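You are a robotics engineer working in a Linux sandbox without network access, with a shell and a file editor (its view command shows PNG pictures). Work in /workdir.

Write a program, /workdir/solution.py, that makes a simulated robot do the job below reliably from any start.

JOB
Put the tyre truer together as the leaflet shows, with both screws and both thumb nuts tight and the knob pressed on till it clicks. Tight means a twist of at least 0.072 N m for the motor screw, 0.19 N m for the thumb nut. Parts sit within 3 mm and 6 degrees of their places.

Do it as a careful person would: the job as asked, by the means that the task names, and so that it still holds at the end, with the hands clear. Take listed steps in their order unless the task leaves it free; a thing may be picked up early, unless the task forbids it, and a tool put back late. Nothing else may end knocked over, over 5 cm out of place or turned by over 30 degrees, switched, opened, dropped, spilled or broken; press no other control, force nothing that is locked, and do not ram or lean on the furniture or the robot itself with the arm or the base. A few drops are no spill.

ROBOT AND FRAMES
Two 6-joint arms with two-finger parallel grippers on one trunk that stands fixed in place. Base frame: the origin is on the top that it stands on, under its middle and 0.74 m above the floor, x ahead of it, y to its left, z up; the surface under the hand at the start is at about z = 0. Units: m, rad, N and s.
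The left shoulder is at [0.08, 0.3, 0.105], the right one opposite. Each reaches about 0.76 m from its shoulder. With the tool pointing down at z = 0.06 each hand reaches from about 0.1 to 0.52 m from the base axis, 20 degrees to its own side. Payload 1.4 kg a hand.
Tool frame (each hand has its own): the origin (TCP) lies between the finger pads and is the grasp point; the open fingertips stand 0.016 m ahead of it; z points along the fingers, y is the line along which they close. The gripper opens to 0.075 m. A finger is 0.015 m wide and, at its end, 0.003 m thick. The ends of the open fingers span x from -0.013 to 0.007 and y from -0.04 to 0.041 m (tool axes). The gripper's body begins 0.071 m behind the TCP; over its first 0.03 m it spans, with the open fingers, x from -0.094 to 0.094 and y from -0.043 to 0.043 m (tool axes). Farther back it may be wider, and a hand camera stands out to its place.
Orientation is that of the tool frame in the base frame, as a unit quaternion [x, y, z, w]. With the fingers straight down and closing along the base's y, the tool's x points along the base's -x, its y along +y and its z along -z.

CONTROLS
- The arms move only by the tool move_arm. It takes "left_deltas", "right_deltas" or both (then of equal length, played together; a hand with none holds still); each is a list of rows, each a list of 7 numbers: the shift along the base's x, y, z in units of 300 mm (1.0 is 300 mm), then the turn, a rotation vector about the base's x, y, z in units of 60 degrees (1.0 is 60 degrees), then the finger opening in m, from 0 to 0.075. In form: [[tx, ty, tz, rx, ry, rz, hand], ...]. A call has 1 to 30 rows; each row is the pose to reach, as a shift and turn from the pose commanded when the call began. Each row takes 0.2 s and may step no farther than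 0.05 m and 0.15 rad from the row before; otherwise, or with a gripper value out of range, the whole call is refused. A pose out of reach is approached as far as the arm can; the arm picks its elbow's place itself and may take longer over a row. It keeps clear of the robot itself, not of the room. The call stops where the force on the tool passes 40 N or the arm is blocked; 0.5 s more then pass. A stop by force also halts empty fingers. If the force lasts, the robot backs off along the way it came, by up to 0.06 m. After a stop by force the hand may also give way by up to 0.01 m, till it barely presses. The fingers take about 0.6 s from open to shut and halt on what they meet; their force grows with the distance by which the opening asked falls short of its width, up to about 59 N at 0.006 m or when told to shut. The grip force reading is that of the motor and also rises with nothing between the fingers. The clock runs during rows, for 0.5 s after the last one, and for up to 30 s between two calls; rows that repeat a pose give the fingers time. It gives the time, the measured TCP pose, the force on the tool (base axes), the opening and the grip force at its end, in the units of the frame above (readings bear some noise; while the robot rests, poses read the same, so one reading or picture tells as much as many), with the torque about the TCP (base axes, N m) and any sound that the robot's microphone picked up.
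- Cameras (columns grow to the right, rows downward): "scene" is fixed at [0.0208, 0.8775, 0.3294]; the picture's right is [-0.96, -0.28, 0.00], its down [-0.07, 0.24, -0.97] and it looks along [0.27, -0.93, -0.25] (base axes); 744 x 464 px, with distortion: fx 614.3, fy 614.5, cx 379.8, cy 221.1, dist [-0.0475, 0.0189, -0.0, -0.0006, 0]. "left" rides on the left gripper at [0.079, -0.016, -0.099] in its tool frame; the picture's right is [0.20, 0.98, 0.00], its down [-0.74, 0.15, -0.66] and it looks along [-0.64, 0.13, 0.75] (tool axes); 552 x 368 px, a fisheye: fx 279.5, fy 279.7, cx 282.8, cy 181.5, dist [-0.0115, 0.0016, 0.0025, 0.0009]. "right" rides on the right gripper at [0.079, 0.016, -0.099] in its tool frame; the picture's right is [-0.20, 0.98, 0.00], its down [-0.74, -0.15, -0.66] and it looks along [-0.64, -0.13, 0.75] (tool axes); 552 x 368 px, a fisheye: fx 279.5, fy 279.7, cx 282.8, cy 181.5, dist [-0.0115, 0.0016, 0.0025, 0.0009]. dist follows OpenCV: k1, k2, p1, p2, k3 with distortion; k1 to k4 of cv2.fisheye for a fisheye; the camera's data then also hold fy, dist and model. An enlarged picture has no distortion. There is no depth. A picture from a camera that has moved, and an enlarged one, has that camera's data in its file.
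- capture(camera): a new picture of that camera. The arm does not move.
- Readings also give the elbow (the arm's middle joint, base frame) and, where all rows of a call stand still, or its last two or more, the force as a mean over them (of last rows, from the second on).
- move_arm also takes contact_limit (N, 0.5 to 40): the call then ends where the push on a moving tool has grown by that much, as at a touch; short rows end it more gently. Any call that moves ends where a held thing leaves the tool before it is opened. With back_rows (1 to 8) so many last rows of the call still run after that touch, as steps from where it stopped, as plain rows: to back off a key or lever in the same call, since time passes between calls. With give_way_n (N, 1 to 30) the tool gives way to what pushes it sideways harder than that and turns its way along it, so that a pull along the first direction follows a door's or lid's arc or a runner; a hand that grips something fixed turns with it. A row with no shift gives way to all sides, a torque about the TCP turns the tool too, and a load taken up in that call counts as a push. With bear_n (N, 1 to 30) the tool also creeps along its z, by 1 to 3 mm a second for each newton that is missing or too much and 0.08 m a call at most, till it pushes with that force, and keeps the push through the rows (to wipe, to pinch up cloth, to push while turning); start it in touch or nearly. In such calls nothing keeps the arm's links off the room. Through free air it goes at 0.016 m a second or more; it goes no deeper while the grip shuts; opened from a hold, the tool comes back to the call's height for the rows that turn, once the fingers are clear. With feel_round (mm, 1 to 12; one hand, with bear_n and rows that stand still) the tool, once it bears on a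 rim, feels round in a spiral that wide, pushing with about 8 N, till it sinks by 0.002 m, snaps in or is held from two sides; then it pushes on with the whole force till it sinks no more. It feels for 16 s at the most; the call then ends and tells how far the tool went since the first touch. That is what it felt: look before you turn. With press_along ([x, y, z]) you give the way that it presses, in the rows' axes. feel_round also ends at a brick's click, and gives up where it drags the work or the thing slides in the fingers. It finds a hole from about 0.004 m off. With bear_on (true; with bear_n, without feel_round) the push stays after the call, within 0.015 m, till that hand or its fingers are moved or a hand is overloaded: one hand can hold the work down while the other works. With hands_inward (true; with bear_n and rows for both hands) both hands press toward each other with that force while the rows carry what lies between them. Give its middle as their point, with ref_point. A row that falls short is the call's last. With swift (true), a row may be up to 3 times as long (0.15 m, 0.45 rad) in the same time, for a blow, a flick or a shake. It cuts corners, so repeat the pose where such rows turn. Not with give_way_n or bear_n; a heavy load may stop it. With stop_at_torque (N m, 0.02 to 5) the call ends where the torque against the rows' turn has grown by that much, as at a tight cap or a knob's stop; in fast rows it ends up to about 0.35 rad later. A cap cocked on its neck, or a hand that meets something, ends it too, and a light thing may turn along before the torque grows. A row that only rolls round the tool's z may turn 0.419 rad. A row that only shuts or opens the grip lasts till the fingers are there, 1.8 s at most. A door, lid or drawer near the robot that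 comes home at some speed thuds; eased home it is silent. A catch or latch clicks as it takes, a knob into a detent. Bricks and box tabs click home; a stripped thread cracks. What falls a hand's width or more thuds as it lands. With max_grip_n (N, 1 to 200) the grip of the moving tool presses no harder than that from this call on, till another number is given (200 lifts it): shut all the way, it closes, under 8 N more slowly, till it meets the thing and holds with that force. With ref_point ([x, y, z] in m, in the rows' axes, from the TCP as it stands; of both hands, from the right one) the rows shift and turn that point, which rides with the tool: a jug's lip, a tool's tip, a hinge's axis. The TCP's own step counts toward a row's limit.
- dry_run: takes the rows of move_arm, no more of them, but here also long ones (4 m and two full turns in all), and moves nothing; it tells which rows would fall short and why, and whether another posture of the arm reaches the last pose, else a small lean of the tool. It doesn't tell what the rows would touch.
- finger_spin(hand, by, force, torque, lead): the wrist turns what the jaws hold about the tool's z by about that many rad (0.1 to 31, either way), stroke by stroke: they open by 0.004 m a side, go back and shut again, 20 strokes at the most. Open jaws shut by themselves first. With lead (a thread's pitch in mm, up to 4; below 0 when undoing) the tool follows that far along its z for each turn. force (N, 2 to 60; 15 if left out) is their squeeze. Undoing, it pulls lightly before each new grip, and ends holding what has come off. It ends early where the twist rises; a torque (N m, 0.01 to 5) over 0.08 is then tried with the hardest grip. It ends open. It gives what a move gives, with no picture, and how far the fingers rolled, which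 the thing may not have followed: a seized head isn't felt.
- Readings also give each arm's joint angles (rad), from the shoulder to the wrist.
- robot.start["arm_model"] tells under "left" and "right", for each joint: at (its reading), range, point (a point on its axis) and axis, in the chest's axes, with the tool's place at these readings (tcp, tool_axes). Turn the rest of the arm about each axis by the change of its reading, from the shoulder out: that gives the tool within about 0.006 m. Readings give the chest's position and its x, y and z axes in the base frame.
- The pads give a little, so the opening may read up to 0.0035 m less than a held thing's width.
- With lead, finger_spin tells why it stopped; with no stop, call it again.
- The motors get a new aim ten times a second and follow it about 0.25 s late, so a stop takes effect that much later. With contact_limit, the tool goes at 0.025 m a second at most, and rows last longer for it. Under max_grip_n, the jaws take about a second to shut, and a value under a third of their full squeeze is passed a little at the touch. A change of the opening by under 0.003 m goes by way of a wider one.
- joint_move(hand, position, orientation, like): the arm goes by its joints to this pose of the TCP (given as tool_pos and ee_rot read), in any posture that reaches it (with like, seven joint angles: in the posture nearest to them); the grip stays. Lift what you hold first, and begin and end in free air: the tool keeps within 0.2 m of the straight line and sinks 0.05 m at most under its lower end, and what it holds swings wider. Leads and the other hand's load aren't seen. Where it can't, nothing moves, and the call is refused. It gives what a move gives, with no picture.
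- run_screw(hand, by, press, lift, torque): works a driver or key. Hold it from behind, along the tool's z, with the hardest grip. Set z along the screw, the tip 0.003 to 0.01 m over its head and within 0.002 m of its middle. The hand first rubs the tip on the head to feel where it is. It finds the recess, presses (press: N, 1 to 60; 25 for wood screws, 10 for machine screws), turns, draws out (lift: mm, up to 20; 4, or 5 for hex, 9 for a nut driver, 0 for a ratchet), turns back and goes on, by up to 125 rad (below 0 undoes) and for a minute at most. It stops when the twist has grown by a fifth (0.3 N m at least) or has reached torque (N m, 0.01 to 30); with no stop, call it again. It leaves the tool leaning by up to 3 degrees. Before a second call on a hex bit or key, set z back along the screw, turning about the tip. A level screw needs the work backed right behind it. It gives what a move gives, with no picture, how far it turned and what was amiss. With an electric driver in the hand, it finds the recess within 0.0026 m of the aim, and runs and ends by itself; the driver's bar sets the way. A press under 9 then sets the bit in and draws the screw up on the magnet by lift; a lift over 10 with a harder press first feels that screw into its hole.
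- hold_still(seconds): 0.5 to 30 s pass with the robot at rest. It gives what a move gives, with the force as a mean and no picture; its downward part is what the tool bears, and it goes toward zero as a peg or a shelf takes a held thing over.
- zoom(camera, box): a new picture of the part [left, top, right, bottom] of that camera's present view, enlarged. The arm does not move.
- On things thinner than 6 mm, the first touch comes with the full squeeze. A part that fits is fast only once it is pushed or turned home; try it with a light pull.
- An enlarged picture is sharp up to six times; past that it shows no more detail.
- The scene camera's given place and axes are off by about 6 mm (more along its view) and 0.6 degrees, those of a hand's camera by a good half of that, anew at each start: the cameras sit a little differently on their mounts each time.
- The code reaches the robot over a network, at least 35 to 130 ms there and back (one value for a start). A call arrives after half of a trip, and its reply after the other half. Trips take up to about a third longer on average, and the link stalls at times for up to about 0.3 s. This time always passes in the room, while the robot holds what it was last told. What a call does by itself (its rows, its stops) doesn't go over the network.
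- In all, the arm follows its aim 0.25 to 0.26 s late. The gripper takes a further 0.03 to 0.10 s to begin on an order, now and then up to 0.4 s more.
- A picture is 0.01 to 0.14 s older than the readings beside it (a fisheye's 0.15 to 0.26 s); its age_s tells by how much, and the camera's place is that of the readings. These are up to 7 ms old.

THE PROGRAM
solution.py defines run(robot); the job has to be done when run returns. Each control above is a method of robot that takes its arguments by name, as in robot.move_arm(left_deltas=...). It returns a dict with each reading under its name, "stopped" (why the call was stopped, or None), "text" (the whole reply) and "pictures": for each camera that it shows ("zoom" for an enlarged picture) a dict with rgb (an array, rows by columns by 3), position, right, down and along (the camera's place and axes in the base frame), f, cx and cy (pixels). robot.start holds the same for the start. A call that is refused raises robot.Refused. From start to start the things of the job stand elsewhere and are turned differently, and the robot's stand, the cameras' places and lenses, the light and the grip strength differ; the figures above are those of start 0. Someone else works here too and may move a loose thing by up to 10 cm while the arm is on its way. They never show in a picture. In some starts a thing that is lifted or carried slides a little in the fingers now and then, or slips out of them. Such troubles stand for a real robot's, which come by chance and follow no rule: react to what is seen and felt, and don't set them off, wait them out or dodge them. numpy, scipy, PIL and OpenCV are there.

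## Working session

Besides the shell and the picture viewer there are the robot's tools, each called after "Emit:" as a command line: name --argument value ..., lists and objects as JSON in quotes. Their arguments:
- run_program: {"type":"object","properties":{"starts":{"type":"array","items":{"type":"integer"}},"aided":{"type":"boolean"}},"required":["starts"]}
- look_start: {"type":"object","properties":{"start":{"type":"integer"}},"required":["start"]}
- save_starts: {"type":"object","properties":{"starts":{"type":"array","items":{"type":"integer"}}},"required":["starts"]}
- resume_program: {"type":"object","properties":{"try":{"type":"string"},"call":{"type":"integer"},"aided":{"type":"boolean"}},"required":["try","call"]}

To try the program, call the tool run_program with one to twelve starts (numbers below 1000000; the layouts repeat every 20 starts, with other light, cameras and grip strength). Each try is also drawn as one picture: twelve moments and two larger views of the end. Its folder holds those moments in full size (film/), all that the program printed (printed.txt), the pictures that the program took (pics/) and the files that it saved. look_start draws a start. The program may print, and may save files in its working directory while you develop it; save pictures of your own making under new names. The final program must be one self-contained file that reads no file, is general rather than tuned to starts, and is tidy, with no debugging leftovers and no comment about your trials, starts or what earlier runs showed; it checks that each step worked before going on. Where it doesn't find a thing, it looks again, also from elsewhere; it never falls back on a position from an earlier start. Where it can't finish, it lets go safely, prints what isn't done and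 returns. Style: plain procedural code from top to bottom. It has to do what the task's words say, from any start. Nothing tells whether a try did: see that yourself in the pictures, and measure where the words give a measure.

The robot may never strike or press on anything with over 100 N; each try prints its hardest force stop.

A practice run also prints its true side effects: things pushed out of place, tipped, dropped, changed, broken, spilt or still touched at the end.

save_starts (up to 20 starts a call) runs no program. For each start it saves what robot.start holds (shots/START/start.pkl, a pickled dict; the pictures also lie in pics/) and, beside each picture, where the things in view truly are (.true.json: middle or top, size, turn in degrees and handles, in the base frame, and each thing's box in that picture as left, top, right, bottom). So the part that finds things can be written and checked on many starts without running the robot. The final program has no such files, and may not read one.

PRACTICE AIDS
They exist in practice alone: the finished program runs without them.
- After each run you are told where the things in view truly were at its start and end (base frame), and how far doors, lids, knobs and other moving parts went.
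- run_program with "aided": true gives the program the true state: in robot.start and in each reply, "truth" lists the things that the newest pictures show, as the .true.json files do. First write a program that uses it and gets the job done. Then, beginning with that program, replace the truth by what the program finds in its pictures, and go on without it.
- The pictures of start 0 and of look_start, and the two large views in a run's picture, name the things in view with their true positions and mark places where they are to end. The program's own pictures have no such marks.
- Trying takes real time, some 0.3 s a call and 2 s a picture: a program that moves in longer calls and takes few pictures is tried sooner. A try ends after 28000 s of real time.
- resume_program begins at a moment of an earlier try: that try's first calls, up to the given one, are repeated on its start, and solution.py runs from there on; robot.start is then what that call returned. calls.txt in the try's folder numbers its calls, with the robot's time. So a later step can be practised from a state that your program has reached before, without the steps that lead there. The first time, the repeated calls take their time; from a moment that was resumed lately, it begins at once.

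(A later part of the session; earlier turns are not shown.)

View /workdir/tmp/m0.png

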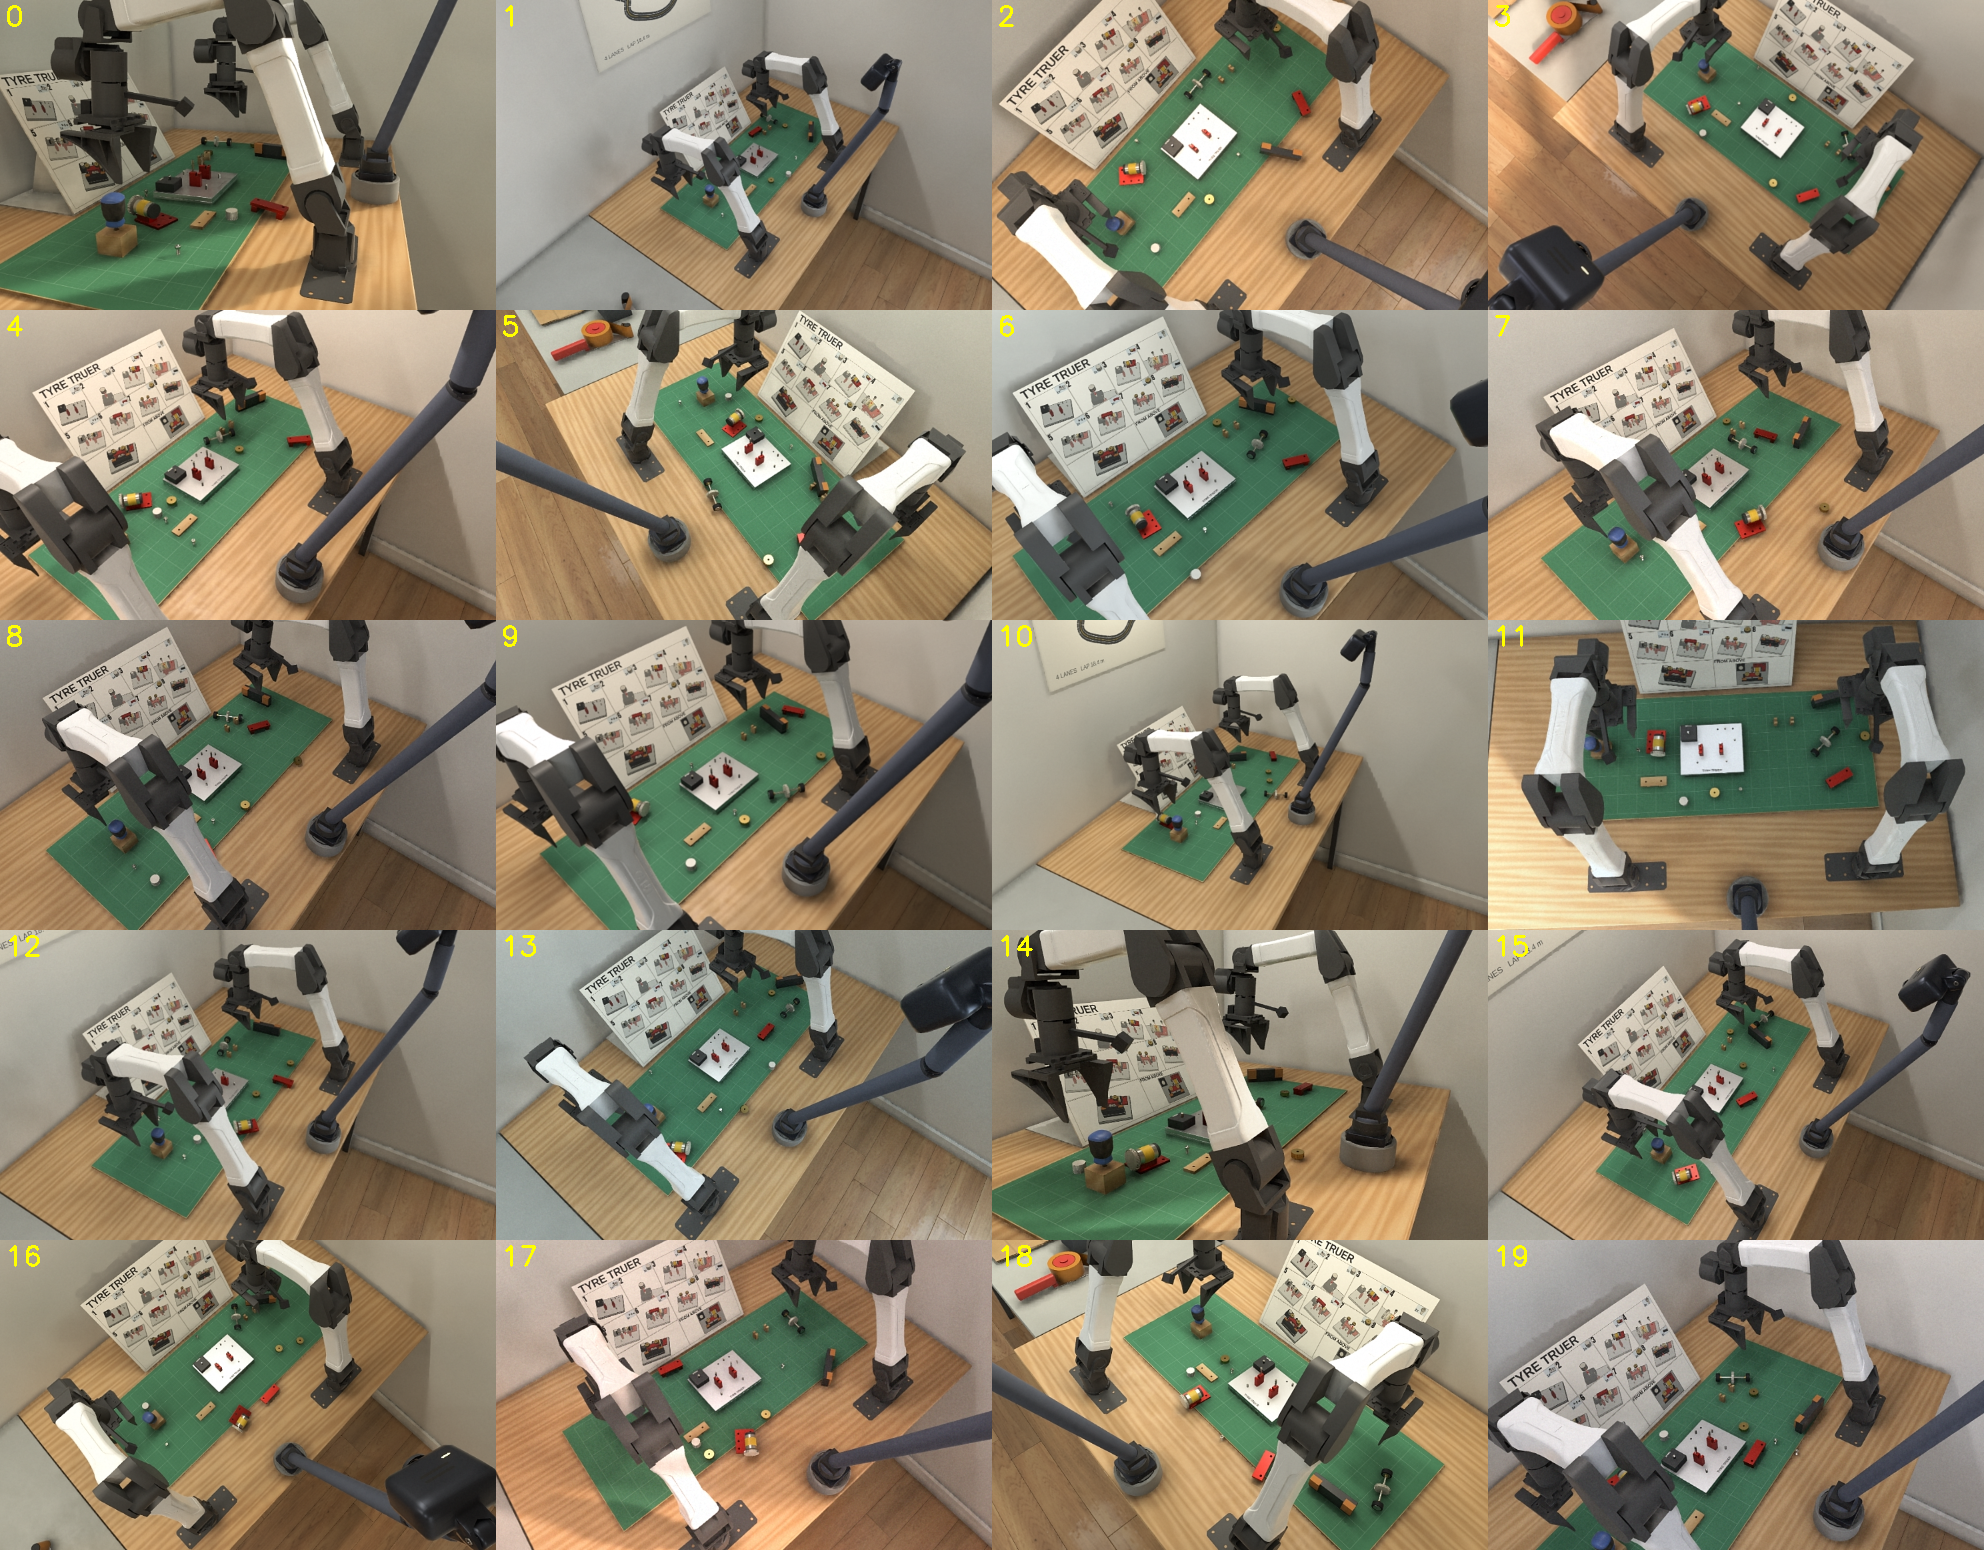

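```bash
cd /workdir; cat > solution.py <<'E'
def run(robot):
    import time
    for box in ([20,0,330,250],[40,50,170,150],[130,20,260,120],[200,10,330,130],[70,120,200,240],[150,90,280,200],[200,70,330,180],[235,205,375,315],[180,285,320,375],[370,130,490,240],[360,100,480,170]):
        t=time.time()
        r=robot.zoom(camera='scene',box=box)
        p=r['pictures']['zoom']
        print(box,p['rgb'].shape,{k:v for k,v in p.items() if k!='rgb'},time.time()-t)
    print(r['text'])
E
```

```text
(no output)
```

Emit:
run_program --starts '[6]' --aided true

```text
start 6: the program ran to its end; ended at 1 s after 11 calls; force stops 0; side effects: none; picture: runs/003_start6/film.png
truly, at the start (base frame, m): truer motor middle [0.382, 0.135, 0.027], turned 170.0 degrees; wheel spindle middle [0.351, -0.231, 0.021], turned -71.0 degrees; spindle clamp middle [0.238, -0.261, 0.016], turned -119.0 degrees; abrasive block middle [0.453, -0.337, 0.025], turned 27.0 degrees; motor screw middle [0.482, 0.163, 0.014], turned -66.0 degrees; motor screw middle [0.262, 0.047, 0.014], turned -97.0 degrees; thumb nut middle [0.493, -0.211, 0.013], turned -19.0 degrees; thumb nut middle [0.399, -0.436, 0.013], turned -116.0 degrees; speed knob middle [0.197, 0.135, 0.011], turned -101.0 degrees; stubby screwdriver middle [0.389, 0.271, 0.054], turned 76.0 degrees; truer bed middle [0.378, -0.025, 0.043], turned -90.0 degrees; truer work board middle [0.37, -0.025, 0.02], turned -90.0 degrees; truer leaflet middle [0.648, -0.012, 0.133], turned -91.0 degrees
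truly, at the end (base frame, m): truer motor middle [0.382, 0.135, 0.027], turned 170.0 degrees; wheel spindle middle [0.351, -0.231, 0.021], turned -71.0 degrees; spindle clamp middle [0.238, -0.261, 0.016], turned -119.0 degrees; abrasive block middle [0.453, -0.337, 0.025], turned 27.0 degrees; motor screw middle [0.482, 0.163, 0.014], turned -66.0 degrees; motor screw middle [0.262, 0.047, 0.014], turned -97.0 degrees; thumb nut middle [0.493, -0.211, 0.013], turned -19.0 degrees; thumb nut middle [0.399, -0.436, 0.013], turned -116.0 degrees; speed knob middle [0.197, 0.135, 0.011], turned -101.0 degrees; stubby screwdriver middle [0.389, 0.271, 0.054], turned 76.0 degrees; truer bed middle [0.378, -0.025, 0.043], turned -90.0 degrees; truer work board middle [0.37, -0.025, 0.02], turned -90.0 degrees; truer leaflet middle [0.648, -0.012, 0.133], turned -91.0 degrees
, 'along': array([ 0.4274, -0.4398, -0.7899]), 'f': 2735.7, 'cx': 1216.0, 'cy': 920.8, 'age_s': 0.098} 0.7101857662200928
[200, 10, 330, 130] (462, 744, 3) {'position': array([-0.1171,  0.3186,  0.8762]), 'right': array([-0.7171, -0.6969,  0.    ]), 'down': array([-0.5505,  0.5665, -0.6132]), 'along': array([ 0.4274, -0.4398, -0.7899]), 'f': 2292.1, 'cx': 810.4, 'cy': 807.7, 'age_s': 0.101} 0.7380225658416748
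[70, 120, 200, 240] (462, 744, 3) {'position': array([-0.1171,  0.3186,  0.8762]), 'right': array([-0.7171, -0.6969,  0.    ]), 'down': array([-0.5505,  0.5665, -0.6132]), 'along': array([ 0.4274, -0.4398, -0.7899]), 'f': 2298.7, 'cx': 1311.4, 'cy': 388.9, 'age_s': 0.105} 0.732499361038208
[150, 90, 280, 200] (462, 744, 3) {'position': array([-0.1171,  0.3186,  0.8762]), 'right': array([-0.7171, -0.6969,  0.    ]), 'down': array([-0.5505,  0.5665, -0.6132]), 'along': array([ 0.4274, -0.4398, -0.7899]), 'f': 2512.9, 'cx': 1061.3, 'cy': 549.6, 'age_s': 0.108} 0.721198558807373
[200, 70, 330, 180] (462, 744, 3) {'position': array([-0.1171,  0.3186,  0.8762]), 'right': array([-0.7171, -0.6969,  0.    ]), 'down': array([-0.5505,  0.5665, -0.6132]), 'along': array([ 0.4274, -0.4398, -0.7899]), 'f': 2514.8, 'cx': 852.1, 'cy': 632.9, 'age_s': 0.056} 0.7729530334472656
[235, 205, 375, 315] (462, 744, 3) {'position': array([-0.1171,  0.3186,  0.8762]), 'right': array([-0.7171, -0.6969,  0.    ]), 'down': array([-0.5505,  0.5665, -0.6132]), 'along': array([ 0.4274, -0.4398, -0.7899]), 'f': 2528.7, 'cx': 685.9, 'cy': 67.6, 'age_s': 0.059} 0.7930648326873779
[180, 285, 320, 375] (462, 744, 3) {'position': array([-0.1171,  0.3186,  0.8762]), 'right': array([-0.7171, -0.6969,  0.    ]), 'down': array([-0.5505,  0.5665, -0.6132]), 'along': array([ 0.4274, -0.4398, -0.7899]), 'f': 3062.0, 'cx': 1033.3, 'cy': -324.0, 'age_s': 0.063} 0.7303893566131592
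[370, 130, 490, 240] (462, 744, 3) {'position': array([-0.1171,  0.3186,  0.8762]), 'right': array([-0.7171, -0.6969,  0.    ]), 'down': array([-0.5505,  0.5665, -0.6132]), 'along': array([ 0.4274, -0.4398, -0.7899]), 'f': 2530.7, 'cx': 161.0, 'cy': 382.3, 'age_s': 0.066} 0.7714717388153076
[360, 100, 480, 170] (462, 744, 3) {'position': array([-0.1171,  0.3186,  0.8762]), 'right': array([-0.7171, -0.6969,  0.    ]), 'down': array([-0.5505,  0.5665, -0.6132]), 'along': array([ 0.4274, -0.4398, -0.7899]), 'f': 3732.9, 'cx': 122.4, 'cy': 763.9, 'age_s': 0.07} 0.7389125823974609
6.18 times; it has an f, cx and cy of its own
```

```bash
cd /workdir; ls runs/003_start6 runs/003_start6/pics; cd runs/003_start6/pics; python3 -c "
import cv2,glob,numpy as np
f=sorted(glob.glob('*zoom*.png'));print(f)
I=[cv2.imread(x) for x in f]
cv2.imwrite('/workdir/tmp/a.png',np.vstack([np.hstack(I[1:3]),np.hstack(I[3:5]),np.hstack(I[5:7])]))
cv2.imwrite('/workdir/tmp/b.png',np.vstack([np.hstack(I[7:9]),np.hstack(I[9:11])]))
"
```

```text
runs/003_start6:
calls.txt
film
film.png
pics
printed.txt
solution.py

runs/003_start6/pics:
000_left.json
000_left.png
000_right.json
000_right.png
000_scene.json
000_scene.png
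001_zoom.json
001_zoom.png
002_zoom.json
002_zoom.png
003_zoom.json
003_zoom.png
004_zoom.json
004_zoom.png
005_zoom.json
005_zoom.png
006_zoom.json
006_zoom.png
007_zoom.json
007_zoom.png
008_zoom.json
008_zoom.png
009_zoom.json
009_zoom.png
010_zoom.json
010_zoom.png
011_zoom.json
011_zoom.png
['001_zoom.png', '002_zoom.png', '003_zoom.png', '004_zoom.png', '005_zoom.png', '006_zoom.png', '007_zoom.png', '008_zoom.png', '009_zoom.png', '010_zoom.png', '011_zoom.png']
```

View /workdir/tmp/a.png

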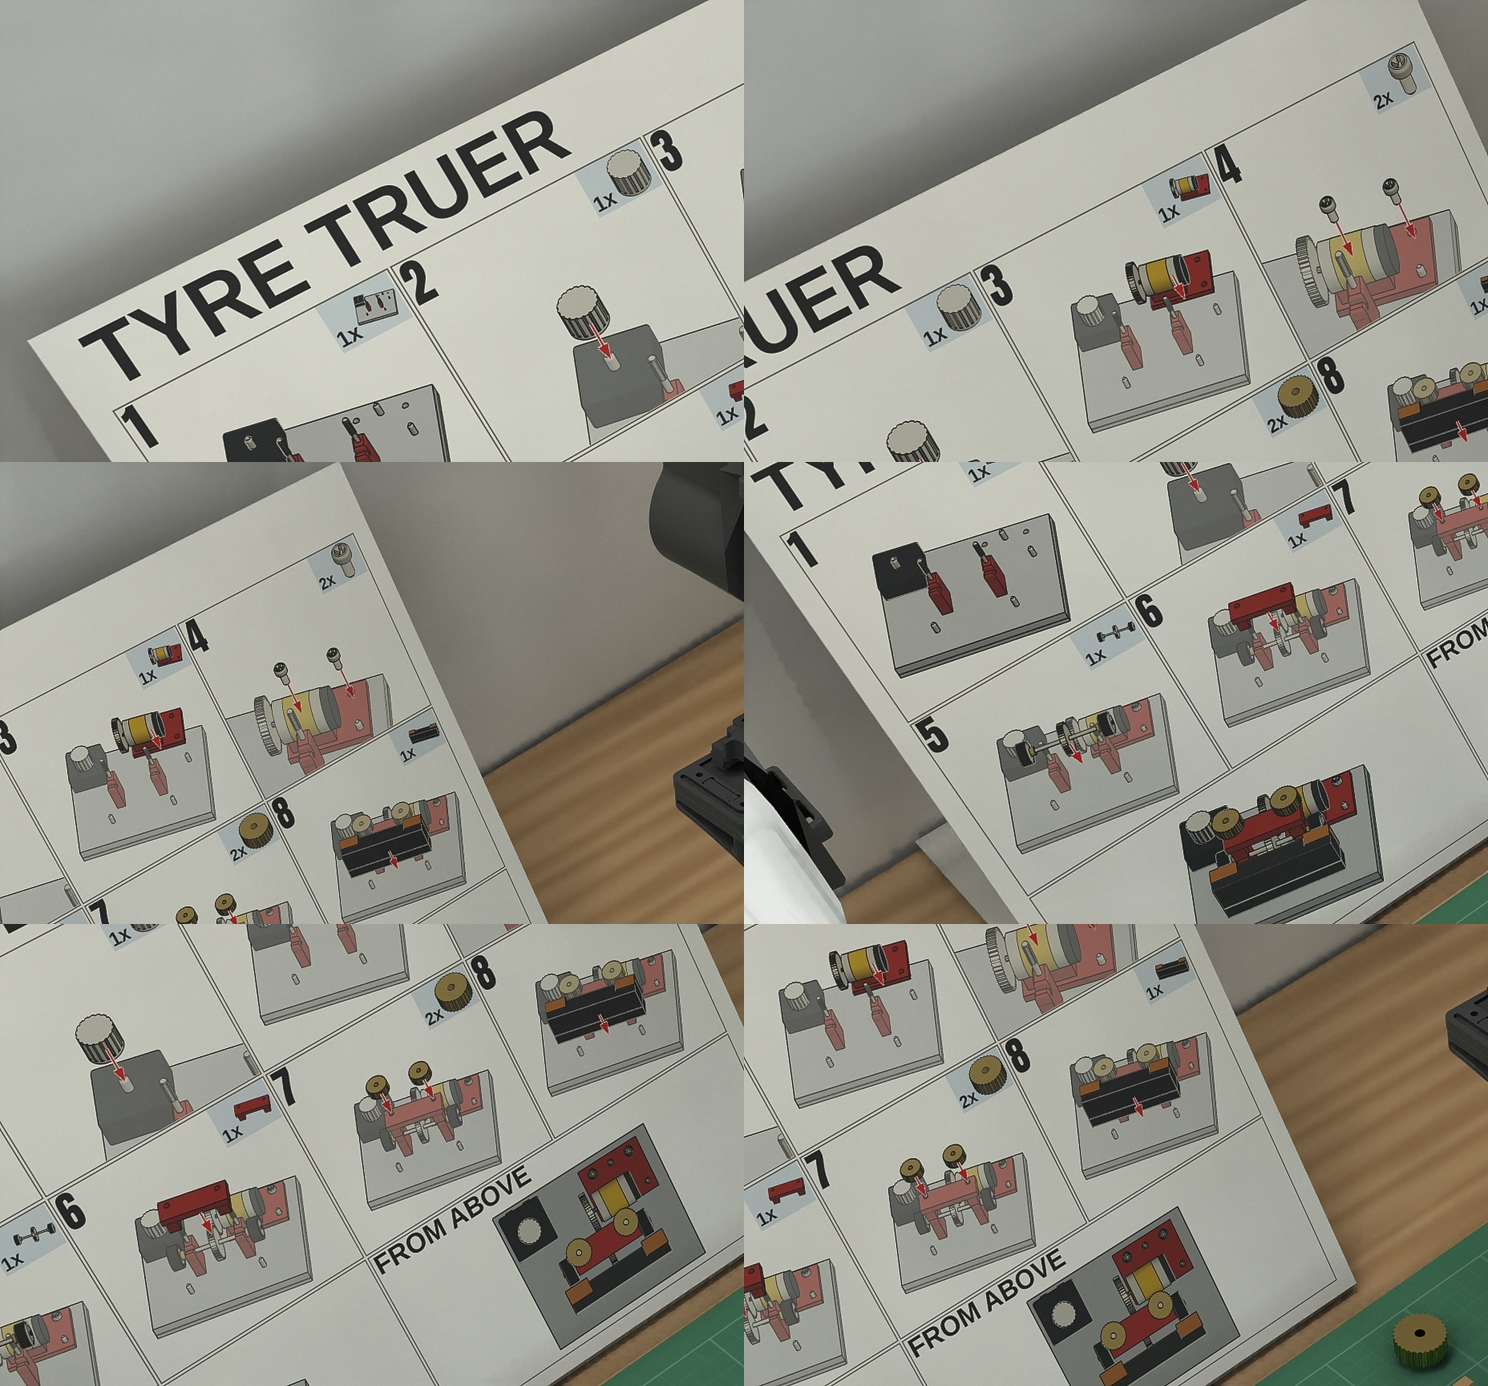

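View /workdir/tmp/b.png

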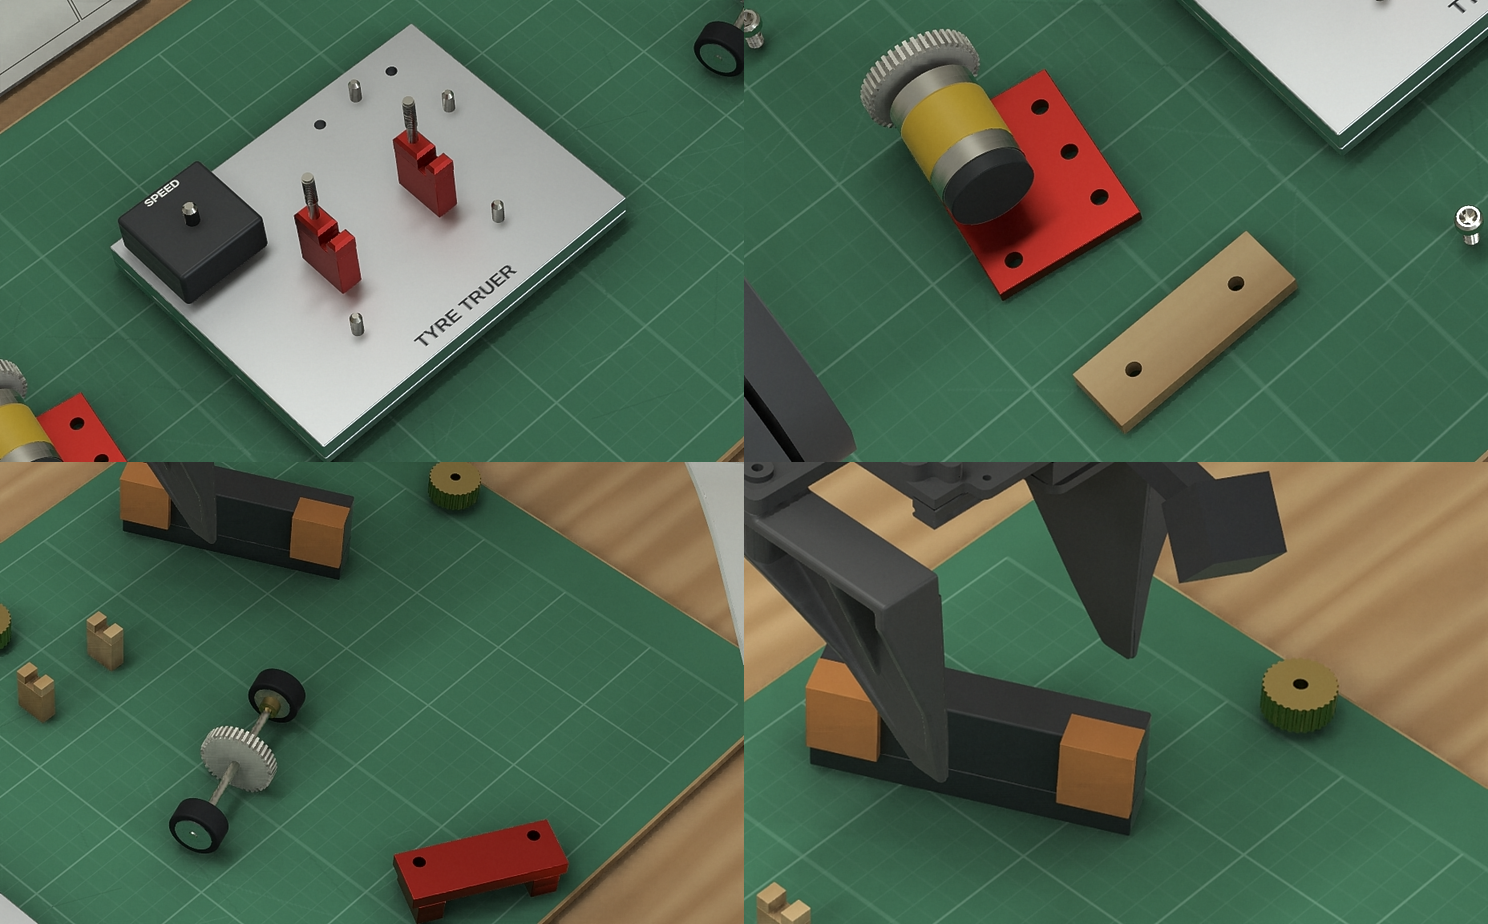

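```bash
cd /workdir; cat runs/003_start6/calls.txt | head -5; cat > solution.py <<'E'
import numpy as np, pickle, os, time, sys
from scipy.spatial.transform import Rotation as Rot
def run(robot):
    print(os.getcwd(), os.listdir('.'), os.path.exists('/workdir/tmp'), os.cpu_count(), sys.version)
    print([k for k in dir(robot) if not k.startswith('_')])
    t=time.time()
    r=robot.move_arm(left_deltas=[[0,0,0,0,0,0,0.075]]*2)
    print(time.time()-t, r['text']); print({k:v for k,v in r.items() if k not in('text','pictures','truth')}, list(r['pictures']))
    rows=[[0,-0.2/0.3*(i+1)/8,0.0,0,0,-0.5*(i+1)/8,0.075] for i in range(8)]
    d=robot.dry_run(left_deltas=rows); print(d['text']); print(d.keys())
    t=time.time()
    r=robot.move_arm(left_deltas=rows)
    print(time.time()-t,r['text'])
    r=robot.hold_still(seconds=1); print(r['text'])
    t=time.time()
    r=robot.capture(camera='left'); print(time.time()-t,r['text'],r.keys())
    r=robot.zoom(camera='left',box=[180,60,380,200]); print(r['text'],r.keys())
    print({k:v for k,v in r['pictures']['zoom'].items() if k!='rgb'})
    t=time.time()
    r=robot.joint_move(hand='left',position=[0.38,0.08,0.13],orientation=[0,1,0,0]); print(time.time()-t,r['text'])
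    r=robot.capture(camera='left')
    r=robot.zoom(camera='left',box=[0,0,552,368]);print({k:v for k,v in r['pictures']['zoom'].items() if k!='rgb'})
    r=robot.zoom(camera='left',box=[0,0,138,92]);print({k:v for k,v in r['pictures']['zoom'].items() if k!='rgb'})
E
```

```text
1 0.1 s zoom
2 0.1 s zoom
3 0.2 s zoom
4 0.3 s zoom
5 0.3 s zoom
```

Emit:
run_program --starts '[6]' --aided true

```text
start 6: the program ran to its end; ended at 6 s after 10 calls; force stops 0; side effects: none; picture: runs/004_start6/film.png
truly, at the start (base frame, m): truer motor middle [0.382, 0.135, 0.027], turned 170.0 degrees; wheel spindle middle [0.351, -0.231, 0.021], turned -71.0 degrees; spindle clamp middle [0.238, -0.261, 0.016], turned -119.0 degrees; abrasive block middle [0.453, -0.337, 0.025], turned 27.0 degrees; motor screw middle [0.482, 0.163, 0.014], turned -66.0 degrees; motor screw middle [0.262, 0.047, 0.014], turned -97.0 degrees; thumb nut middle [0.493, -0.211, 0.013], turned -19.0 degrees; thumb nut middle [0.399, -0.436, 0.013], turned -116.0 degrees; speed knob middle [0.197, 0.135, 0.011], turned -101.0 degrees; stubby screwdriver middle [0.389, 0.271, 0.054], turned 76.0 degrees; truer bed middle [0.378, -0.025, 0.043], turned -90.0 degrees; truer work board middle [0.37, -0.025, 0.02], turned -90.0 degrees; truer leaflet middle [0.648, -0.012, 0.133], turned -91.0 degrees
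truly, at the end (base frame, m): truer motor middle [0.382, 0.135, 0.027], turned 170.0 degrees; wheel spindle middle [0.351, -0.231, 0.021], turned -71.0 degrees; spindle clamp middle [0.238, -0.261, 0.016], turned -119.0 degrees; abrasive block middle [0.453, -0.337, 0.025], turned 27.0 degrees; motor screw middle [0.482, 0.163, 0.014], turned -66.0 degrees; motor screw middle [0.262, 0.047, 0.014], turned -97.0 degrees; thumb nut middle [0.493, -0.211, 0.013], turned -19.0 degrees; thumb nut middle [0.399, -0.436, 0.013], turned -116.0 degrees; speed knob middle [0.197, 0.135, 0.011], turned -101.0 degrees; truer bed middle [0.378, -0.025, 0.043], turned -90.0 degrees; truer work board middle [0.37, -0.025, 0.02], turned -90.0 degrees; stubby screwdriver middle [0.389, 0.271, 0.054], turned 76.0 degrees; truer leaflet middle [0.648, -0.012, 0.133], turned -91.0 degrees
, 0.0, 0.0], [0.0, 1.0, 0.0], [0.0, 0.0, 1.0]]
t: 4.8
left_tool_pos: [0.3969, 0.096, 0.1162]
left_ee_rot: [0.256, 0.967, -0.003, 0.001]
left_force: [-3.9, 2.2, -1.7]
left_mean force: [-3.97, 2.46, -2.05]
left_wrist_torque: [-0.07, -0.06, 0.05]
left_finger_gap: 0.0749
left_finger_force: 0.0
left_joint angles: [0.539, 0.696, 0.0, 0.918, 1.522, 1.566, 0.021]
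left_elbow: [0.222, 0.2029, 0.308]
right_tool_pos: [0.3972, -0.2961, 0.1219]
right_ee_rot: [-0.001, 1.0, 0.003, -0.011]
right_force: [0.1, 0.6, 0.8]
right_mean force: [-0.04, 0.02, 0.09]
right_wrist_torque: [0.02, -0.01, 0.01]
right_finger_gap: 0.0749
right_finger_force: 0.0
right_joint angles: [0.007, 0.452, 0.0, 1.286, 1.426, 1.566, 0.005]
right_elbow: [0.1949, -0.299, 0.3429]
chest position: [-0.0, 0.0, 0.1051]
chest axes: [[1.0, 0.0, 0.0], [0.0, 1.0, 0.0], [0.0, 0.0, 1.0]]
1.369964599609375 taken dict_keys(['stopped', 'text', 'taken', 'truth', 'pictures'])
2.45 times; it has an f, cx and cy of its own dict_keys(['stopped', 'text', '2.45 times; it has an f, cx and cy of its own', 'truth', 'pictures'])
{'position': array([0.3204, 0.1222, 0.2154]), 'right': array([ 0.3104,  0.9505, -0.0064]), 'down': array([ 0.7166, -0.2296,  0.6587]), 'along': array([ 0.6246, -0.2091, -0.7524]), 'f': 685.2, 'cx': 284.4, 'cy': 420.0, 'age_s': 0.18}
0.5840225219726562 t: 5.9
left_tool_pos: [0.382, 0.0798, 0.1262]
left_ee_rot: [0.002, 1.0, -0.003, 0.003]
left_force: [4.6, -2.1, 2.2]
left_wrist_torque: [-0.02, -0.02, -0.05]
left_finger_gap: 0.0749
left_finger_force: 0.1
left_joint angles: [0.541, 0.644, 0.0, 0.967, 1.525, 1.569, 0.538]
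left_elbow: [0.213, 0.2083, 0.316]
right_tool_pos: [0.3972, -0.2961, 0.1219]
right_ee_rot: [-0.001, 1.0, 0.003, -0.011]
right_force: [0.7, 0.8, 0.6]
right_wrist_torque: [0.0, 0.01, -0.03]
right_finger_gap: 0.0749
right_finger_force: 0.0
right_joint angles: [0.007, 0.452, 0.0, 1.286, 1.426, 1.566, 0.005]
right_elbow: [0.1949, -0.299, 0.3429]
chest position: [-0.0, 0.0, 0.1051]
chest axes: [[1.0, 0.0, 0.0], [0.0, 1.0, 0.0], [0.0, 0.0, 1.0]]
{'position': array([0.3023, 0.064 , 0.2252]), 'right': array([-0.1978,  0.9802, -0.0055]), 'down': array([0.7367, 0.1523, 0.6588]), 'along': array([ 0.6467,  0.1263, -0.7522]), 'f': 128.7, 'cx': 275.8, 'cy': 275.8, 'age_s': 0.174}
{'position': array([0.3021, 0.0639, 0.2252]), 'right': array([-0.198 ,  0.9802, -0.0049]), 'down': array([0.7371, 0.1522, 0.6584]), 'along': array([ 0.6462,  0.1268, -0.7526]), 'f': 310.8, 'cx': 666.3, 'cy': 666.3, 'age_s': 0.201}
```

```bash
cd /workdir; d=$(ls -d runs/* | tail -1); ls $d $d/pics; cat $d/calls.txt | cut -c1-200; grep -v '^right_\|^chest' $d/printed.txt | cut -c1-900
```

```text
runs/004_start6:
calls.txt
film
film.png
pics
printed.txt
solution.py

runs/004_start6/pics:
000_left.json
000_left.png
000_right.json
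000_right.png
000_scene.json
000_scene.png
005_left.json
005_left.png
006_zoom.json
006_zoom.png
009_left.json
009_left.png
010_zoom.json
010_zoom.png
011_zoom.json
011_zoom.png
1 1.0 s move_arm
2 1.0 s dry_run
3 3.2 s move_arm
4 4.8 s hold_still
5 4.8 s capture
6 4.9 s zoom
7 5.9 s joint_move
8 5.9 s capture
9 6.0 s zoom
10 6.0 s zoom
/workdir/runs/004_start6 ['.link', 'solution.py', 'printed.txt', 'pics'] True 2 3.13.15 (main, Aug  5 2026, 12:25:43) [GCC 15.3.0]
['Refused', 'start']
0.5489029884338379 t: 1.0
left_tool_pos: [0.397, 0.2964, 0.1172]
left_ee_rot: [0.0, 1.0, -0.003, -0.006]
left_force: [-0.1, -0.1, 0.3]
left_mean force: [-0.11, -0.11, 0.13]
left_wrist_torque: [0.02, 0.02, 0.02]
left_finger_gap: 0.0749
left_finger_force: 0.1
left_joint angles: [0.007, 0.438, 0.0, 1.321, 1.393, 1.564, 0.007]
left_elbow: [0.192, 0.2991, 0.344]
left joints allow a turn about the tool's z of: [2.094, -2.094]
{'stopped': None, 't': 1.0, 'left_tool_pos': [0.397, 0.2964, 0.1172], 'left_ee_rot': [0.0, 1.0, -0.003, -0.006], 'left_force': [-0.1, -0.1, 0.3], 'left_mean force': [-0.11, -0.11, 0.13], 'left_wrist_torque': [0.02, 0.02, 0.02], 'left_finger_gap': 0.0749, 'left_finger_force': 0.1, 'left_joint angles': [0.007, 0.438, 0.0, 1.321, 1.393, 1.564, 0.007], 'left_elbow': [0.192, 0.2991, 0.344], 'right_tool_pos': [0.3972, -0.2961, 0.1219], 'right_ee_rot': [-0.001, 1.0, 0.003, -0.011], 'right_force': [-0.8, 0.5, 0.5], 'right_mean force': [-0.31, 0.12, -0.3], 'right_wrist_torque': [-0.01, -0.02, 0.02], 'right_finger_gap': 0.0749, 'right_finger_force': 0.0, 'right_joint angles': [0.007, 0.452, 0.0, 1.286, 1.426, 1.566, 0.005], 'right_elbow': [0.1949, -0.299, 0.3429], "left joints allow a turn about the tool's z of": [2.094, -2.094], 'chest position': [-0.0, 0.0, 0.1051], 'chest axes': [[1.0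, 0.0, 0.0
every row is in reach
dict_keys(['stopped', 'text', 'every row is in reach', 'truth', 'pictures'])
1.1564929485321045 t: 3.2
left_tool_pos: [0.3974, 0.0974, 0.1159]
left_ee_rot: [0.255, 0.967, -0.003, 0.0]
left_force: [-5.3, 3.6, -2.3]
left_wrist_torque: [-0.03, 0.01, 0.03]
left_finger_gap: 0.0749
left_finger_force: 0.1
left_joint angles: [0.536, 0.696, 0.0, 0.918, 1.524, 1.566, 0.021]
left_elbow: [0.223, 0.2031, 0.307]
left joints allow a turn about the tool's z of: [0.0, 0.0]
t: 4.8
left_tool_pos: [0.3969, 0.096, 0.1162]
left_ee_rot: [0.256, 0.967, -0.003, 0.001]
left_force: [-3.9, 2.2, -1.7]
left_mean force: [-3.97, 2.46, -2.05]
left_wrist_torque: [-0.07, -0.06, 0.05]
left_finger_gap: 0.0749
left_finger_force: 0.0
left_joint angles: [0.539, 0.696, 0.0, 0.918, 1.522, 1.566, 0.021]
left_elbow: [0.222, 0.2029, 0.308]
1.369964599609375 taken dict_keys(['stopped', 'text', 'taken', 'truth', 'pictures'])
2.45 times; it has an f, cx and cy of its own dict_keys(['stopped', 'text', '2.45 times; it has an f, cx and cy of its own', 'truth', 'pictures'])
{'position': array([0.3204, 0.1222, 0.2154]), 'right': array([ 0.3104,  0.9505, -0.0064]), 'down': array([ 0.7166, -0.2296,  0.6587]), 'along': array([ 0.6246, -0.2091, -0.7524]), 'f': 685.2, 'cx': 284.4, 'cy': 420.0, 'age_s': 0.18}
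0.5840225219726562 t: 5.9
left_tool_pos: [0.382, 0.0798, 0.1262]
left_ee_rot: [0.002, 1.0, -0.003, 0.003]
left_force: [4.6, -2.1, 2.2]
left_wrist_torque: [-0.02, -0.02, -0.05]
left_finger_gap: 0.0749
left_finger_force: 0.1
left_joint angles: [0.541, 0.644, 0.0, 0.967, 1.525, 1.569, 0.538]
left_elbow: [0.213, 0.2083, 0.316]
{'position': array([0.3023, 0.064 , 0.2252]), 'right': array([-0.1978,  0.9802, -0.0055]), 'down': array([0.7367, 0.1523, 0.6588]), 'along': array([ 0.6467,  0.1263, -0.7522]), 'f': 128.7, 'cx': 275.8, 'cy': 275.8, 'age_s': 0.174}
{'position': array([0.3021, 0.0639, 0.2252]), 'right': array([-0.198 ,  0.9802, -0.0049]), 'down': array([0.7371, 0.1522, 0.6584]), 'along': array([ 0.6462,  0.1268, -0.7526]), 'f': 310.8, 'cx': 666.3, 'cy': 666.3, 'age_s': 0.201}
```

```bash
cd /workdir/runs/004_start6/pics; python3 -c "
import cv2,glob,numpy as np
I=[cv2.imread(x) for x in ['005_left.png','006_zoom.png','009_left.png','010_zoom.png','011_zoom.png']]
print([i.shape for i in I])
I=[cv2.copyMakeBorder(i,0,552-i.shape[0],0,0,0) for i in I]
cv2.imwrite('/workdir/tmp/a.png',np.vstack([np.hstack(I[0:3])[:368],np.hstack([I[3],I[4],I[4]*0])]))
"
```

```text
[(368, 552, 3), (552, 552, 3), (368, 552, 3), (552, 552, 3), (552, 552, 3)]
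```

View /workdir/tmp/a.png

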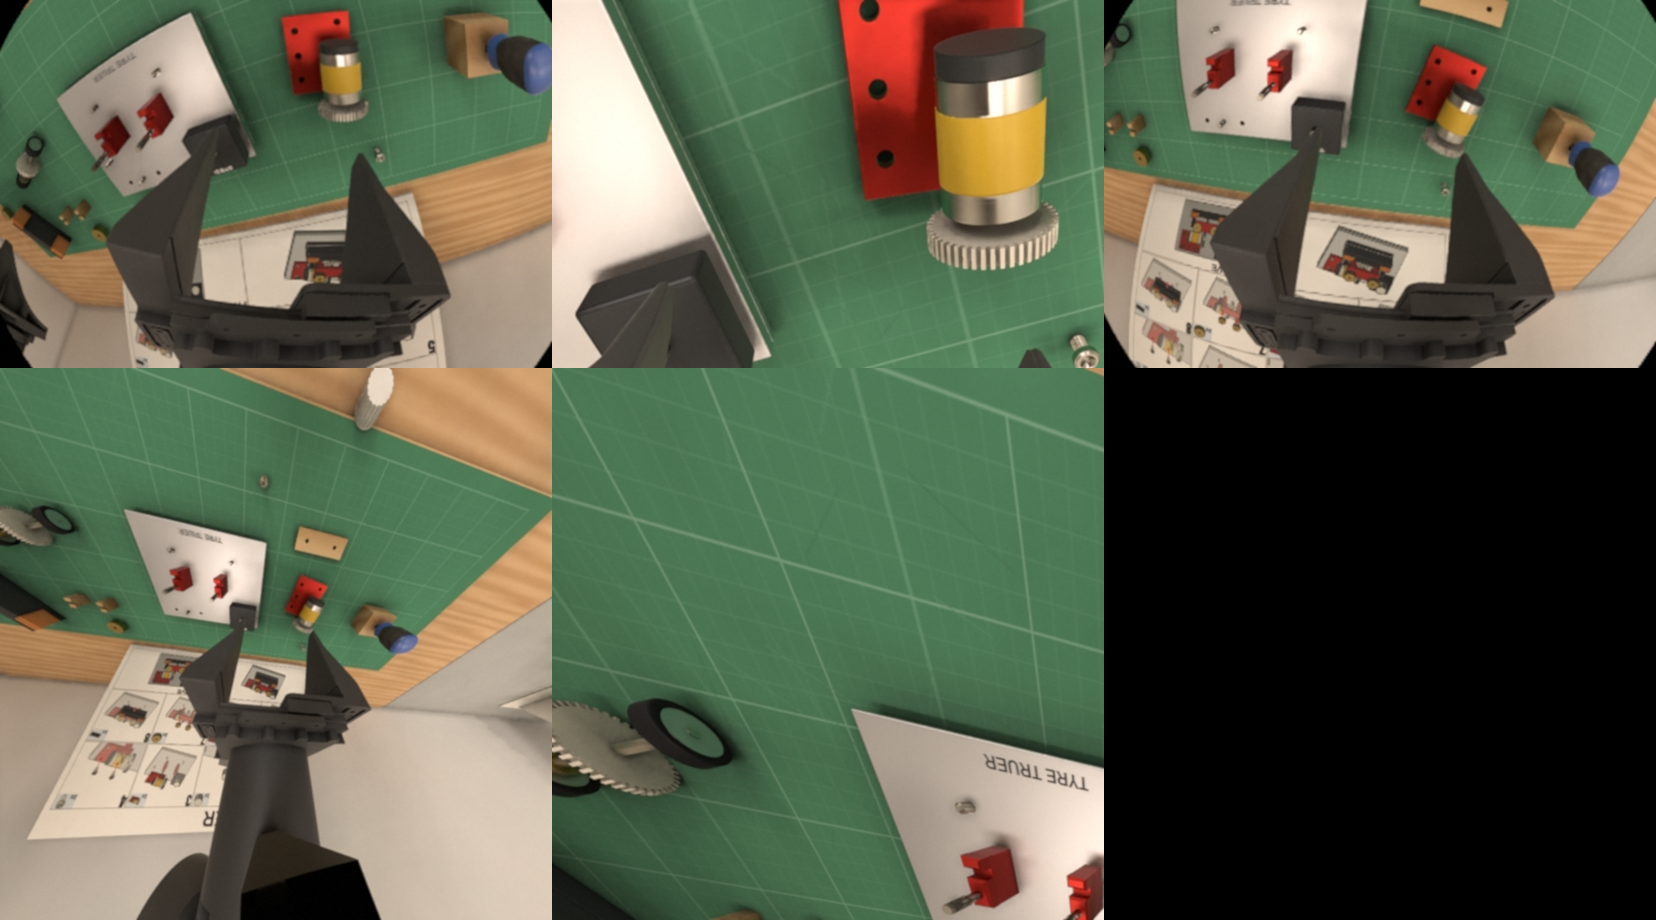

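```bash
cd /workdir; cat > tmp/kin0.py <<'E'
import pickle,numpy as np
from scipy.spatial.transform import Rotation as Rot
np.set_printoptions(precision=4,suppress=True,linewidth=200)
J=[0,1,3,4,5,6]
for s in [0,1,6,7]:
  d=pickle.load(open(f'shots/{s}/start.pkl','rb'))
  for h in ['left','right']:
    m=d['arm_model'][h]
    at=np.array(m['at'])[J];P=np.array(m['point'])[J]+np.array(d['chest position']);A=np.array(m['axis'])[J];A/=np.linalg.norm(A,axis=1)[:,None]
    T=np.eye(4);T[:3,:3]=np.array(m['tool_axes']).T;T[:3,3]=np.array(m['tcp'])+d['chest position']
    # go to the canonical pose
    q0=np.array([0,0,np.pi/2,np.pi/2,np.pi/2,0])
    M=np.eye(4);P0=[];A0=[]
    for i in range(6):
        P0.append(M[:3,:3]@P[i]+M[:3,3]);A0.append(M[:3,:3]@A[i])
        E=np.eye(4);E[:3,:3]=Rot.from_rotvec(A[i]*(q0[i]-at[i])).as_matrix();E[:3,3]=P[i]-E[:3,:3]@P[i]
        M=M@E
    if s in(0,7):print(s,h);print(np.hstack([P0,A0]));print((M@T)[:3])
    c=d['pictures'][h];Rt=Rot.from_quat(d[h+'_ee_rot']).as_matrix()
    print(s,h,'cam in tool',Rt.T@(c['position']-d[h+'_tool_pos']),Rt.T@c['right'],Rt.T@c['down'],Rt.T@c['along'],c['cx'],c['cy'],c['dist'])
E
python3 tmp/kin0.py; python3 -c "import cv2,scipy,numpy;print(cv2.__version__,scipy.__version__,numpy.__version__)"; pip list 2>/dev/null | head -30; which gcc cc g++
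```

```text
0 left
[[ 0.06    0.3002  0.064   0.      0.     -1.    ]
 [ 0.08    0.3001  0.1049 -0.      1.      0.    ]
 [ 0.08    0.3002  0.3689 -0.      1.      0.    ]
 [ 0.325   0.3002  0.429  -0.      1.      0.    ]
 [ 0.3645  0.3002  0.355   1.      0.      0.    ]
 [ 0.325   0.3002  0.3196 -0.0001  0.      1.    ]]
[[-1.      0.      0.0001  0.281 ]
 [ 0.0001  1.     -0.      0.3002]
 [-0.0001 -0.0001 -1.      0.1886]]
0 left cam in tool [ 0.0786 -0.0165 -0.0992] [0.2039 0.9789 0.0012] [-0.7376  0.1543 -0.6574] [-0.6437  0.1333  0.7536] 282.8 181.5 [-0.0115  0.0016  0.0025  0.0009]
0 right
[[ 0.06   -0.2998  0.064   0.      0.      1.    ]
 [ 0.08   -0.2997  0.1049  0.      1.      0.    ]
 [ 0.0799 -0.2998  0.3689  0.      1.     -0.    ]
 [ 0.325  -0.2998  0.4289  0.      1.     -0.    ]
 [ 0.3644 -0.2998  0.3549 -1.      0.      0.0001]
 [ 0.3249 -0.2998  0.3196 -0.0001  0.0001 -1.    ]]
[[-1.      0.0001 -0.0001  0.2809]
 [ 0.      1.      0.0001 -0.2998]
 [ 0.0001  0.0001 -1.      0.1886]]
0 right cam in tool [ 0.0793  0.0172 -0.1   ] [-0.2008  0.9796  0.0004] [-0.7386 -0.1511 -0.6569] [-0.6436 -0.1322  0.754 ] 282.8 181.5 [-0.0115  0.0016  0.0025  0.0009]
1 left cam in tool [ 0.0795 -0.0163 -0.0994] [0.2054 0.9787 0.0016] [-0.7389  0.1562 -0.6555] [-0.6418  0.1334  0.7553] 282.8 181.5 [-0.0115  0.0016  0.0025  0.0009]
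1 right cam in tool [ 0.0791  0.0155 -0.0994] [-0.2016  0.9795  0.0019] [-0.7391 -0.1508 -0.6566] [-0.6427 -0.1337  0.7543] 282.8 181.5 [-0.0115  0.0016  0.0025  0.0009]
6 left cam in tool [ 0.0786 -0.016  -0.0993] [ 0.2012  0.9795 -0.0004] [-0.7391  0.1516 -0.6563] [-0.6429  0.1324  0.7545] 282.8 181.5 [-0.0115  0.0016  0.0025  0.0009]
6 right cam in tool [ 0.08    0.0159 -0.1   ] [-0.2044  0.9789  0.0003] [-0.7389 -0.1541 -0.6559] [-0.642  -0.1343  0.7548] 282.8 181.5 [-0.0115  0.0016  0.0025  0.0009]
7 left
[[ 0.06    0.3     0.0638  0.      0.     -1.    ]
 [ 0.08    0.2999  0.1047 -0.      1.      0.    ]
 [ 0.08    0.3     0.3688 -0.      1.     -0.    ]
 [ 0.325   0.3     0.4288 -0.      1.     -0.    ]
 [ 0.3645  0.3     0.3548  1.      0.      0.0001]
 [ 0.325   0.3     0.3195 -0.0001 -0.0001  1.    ]]
[[-1.     -0.0001  0.0001  0.281 ]
 [-0.      1.      0.0001  0.3   ]
 [-0.0001  0.0001 -1.      0.1884]]
7 left cam in tool [ 0.0788 -0.0157 -0.0997] [0.2036 0.979  0.0007] [-0.7385  0.1541 -0.6565] [-0.6429  0.1331  0.7543] 282.8 181.5 [-0.0115  0.0016  0.0025  0.0009]
7 right
[[ 0.06   -0.3     0.0638  0.      0.      1.    ]
 [ 0.08   -0.3     0.1047  0.      1.      0.    ]
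 [ 0.0799 -0.3     0.3688  0.      1.     -0.    ]
 [ 0.325  -0.3     0.4287  0.      1.     -0.    ]
 [ 0.3645 -0.3     0.3548 -1.     -0.     -0.0002]
 [ 0.325  -0.3     0.3195  0.0001  0.0001 -1.    ]]
[[-1.      0.0001  0.0001  0.281 ]
 [ 0.      1.      0.0001 -0.3   ]
 [-0.0001  0.0001 -1.      0.1884]]
7 right cam in tool [ 0.0798  0.0151 -0.1003] [-0.2016  0.9795 -0.0013] [-0.7396 -0.1532 -0.6555] [-0.6422 -0.1312  0.7552] 282.8 181.5 [-0.0115  0.0016  0.0025  0.0009]
4.12.0 1.16.1 2.3.5which: no gcc in (/usr/local/sbin:/usr/local/bin:/usr/sbin:/usr/bin:/sbin:/bin)
which: no cc in (/usr/local/sbin:/usr/local/bin:/usr/sbin:/usr/bin:/sbin:/bin)
which: no g++ in (/usr/local/sbin:/usr/local/bin:/usr/sbin:/usr/bin:/sbin:/bin)
```

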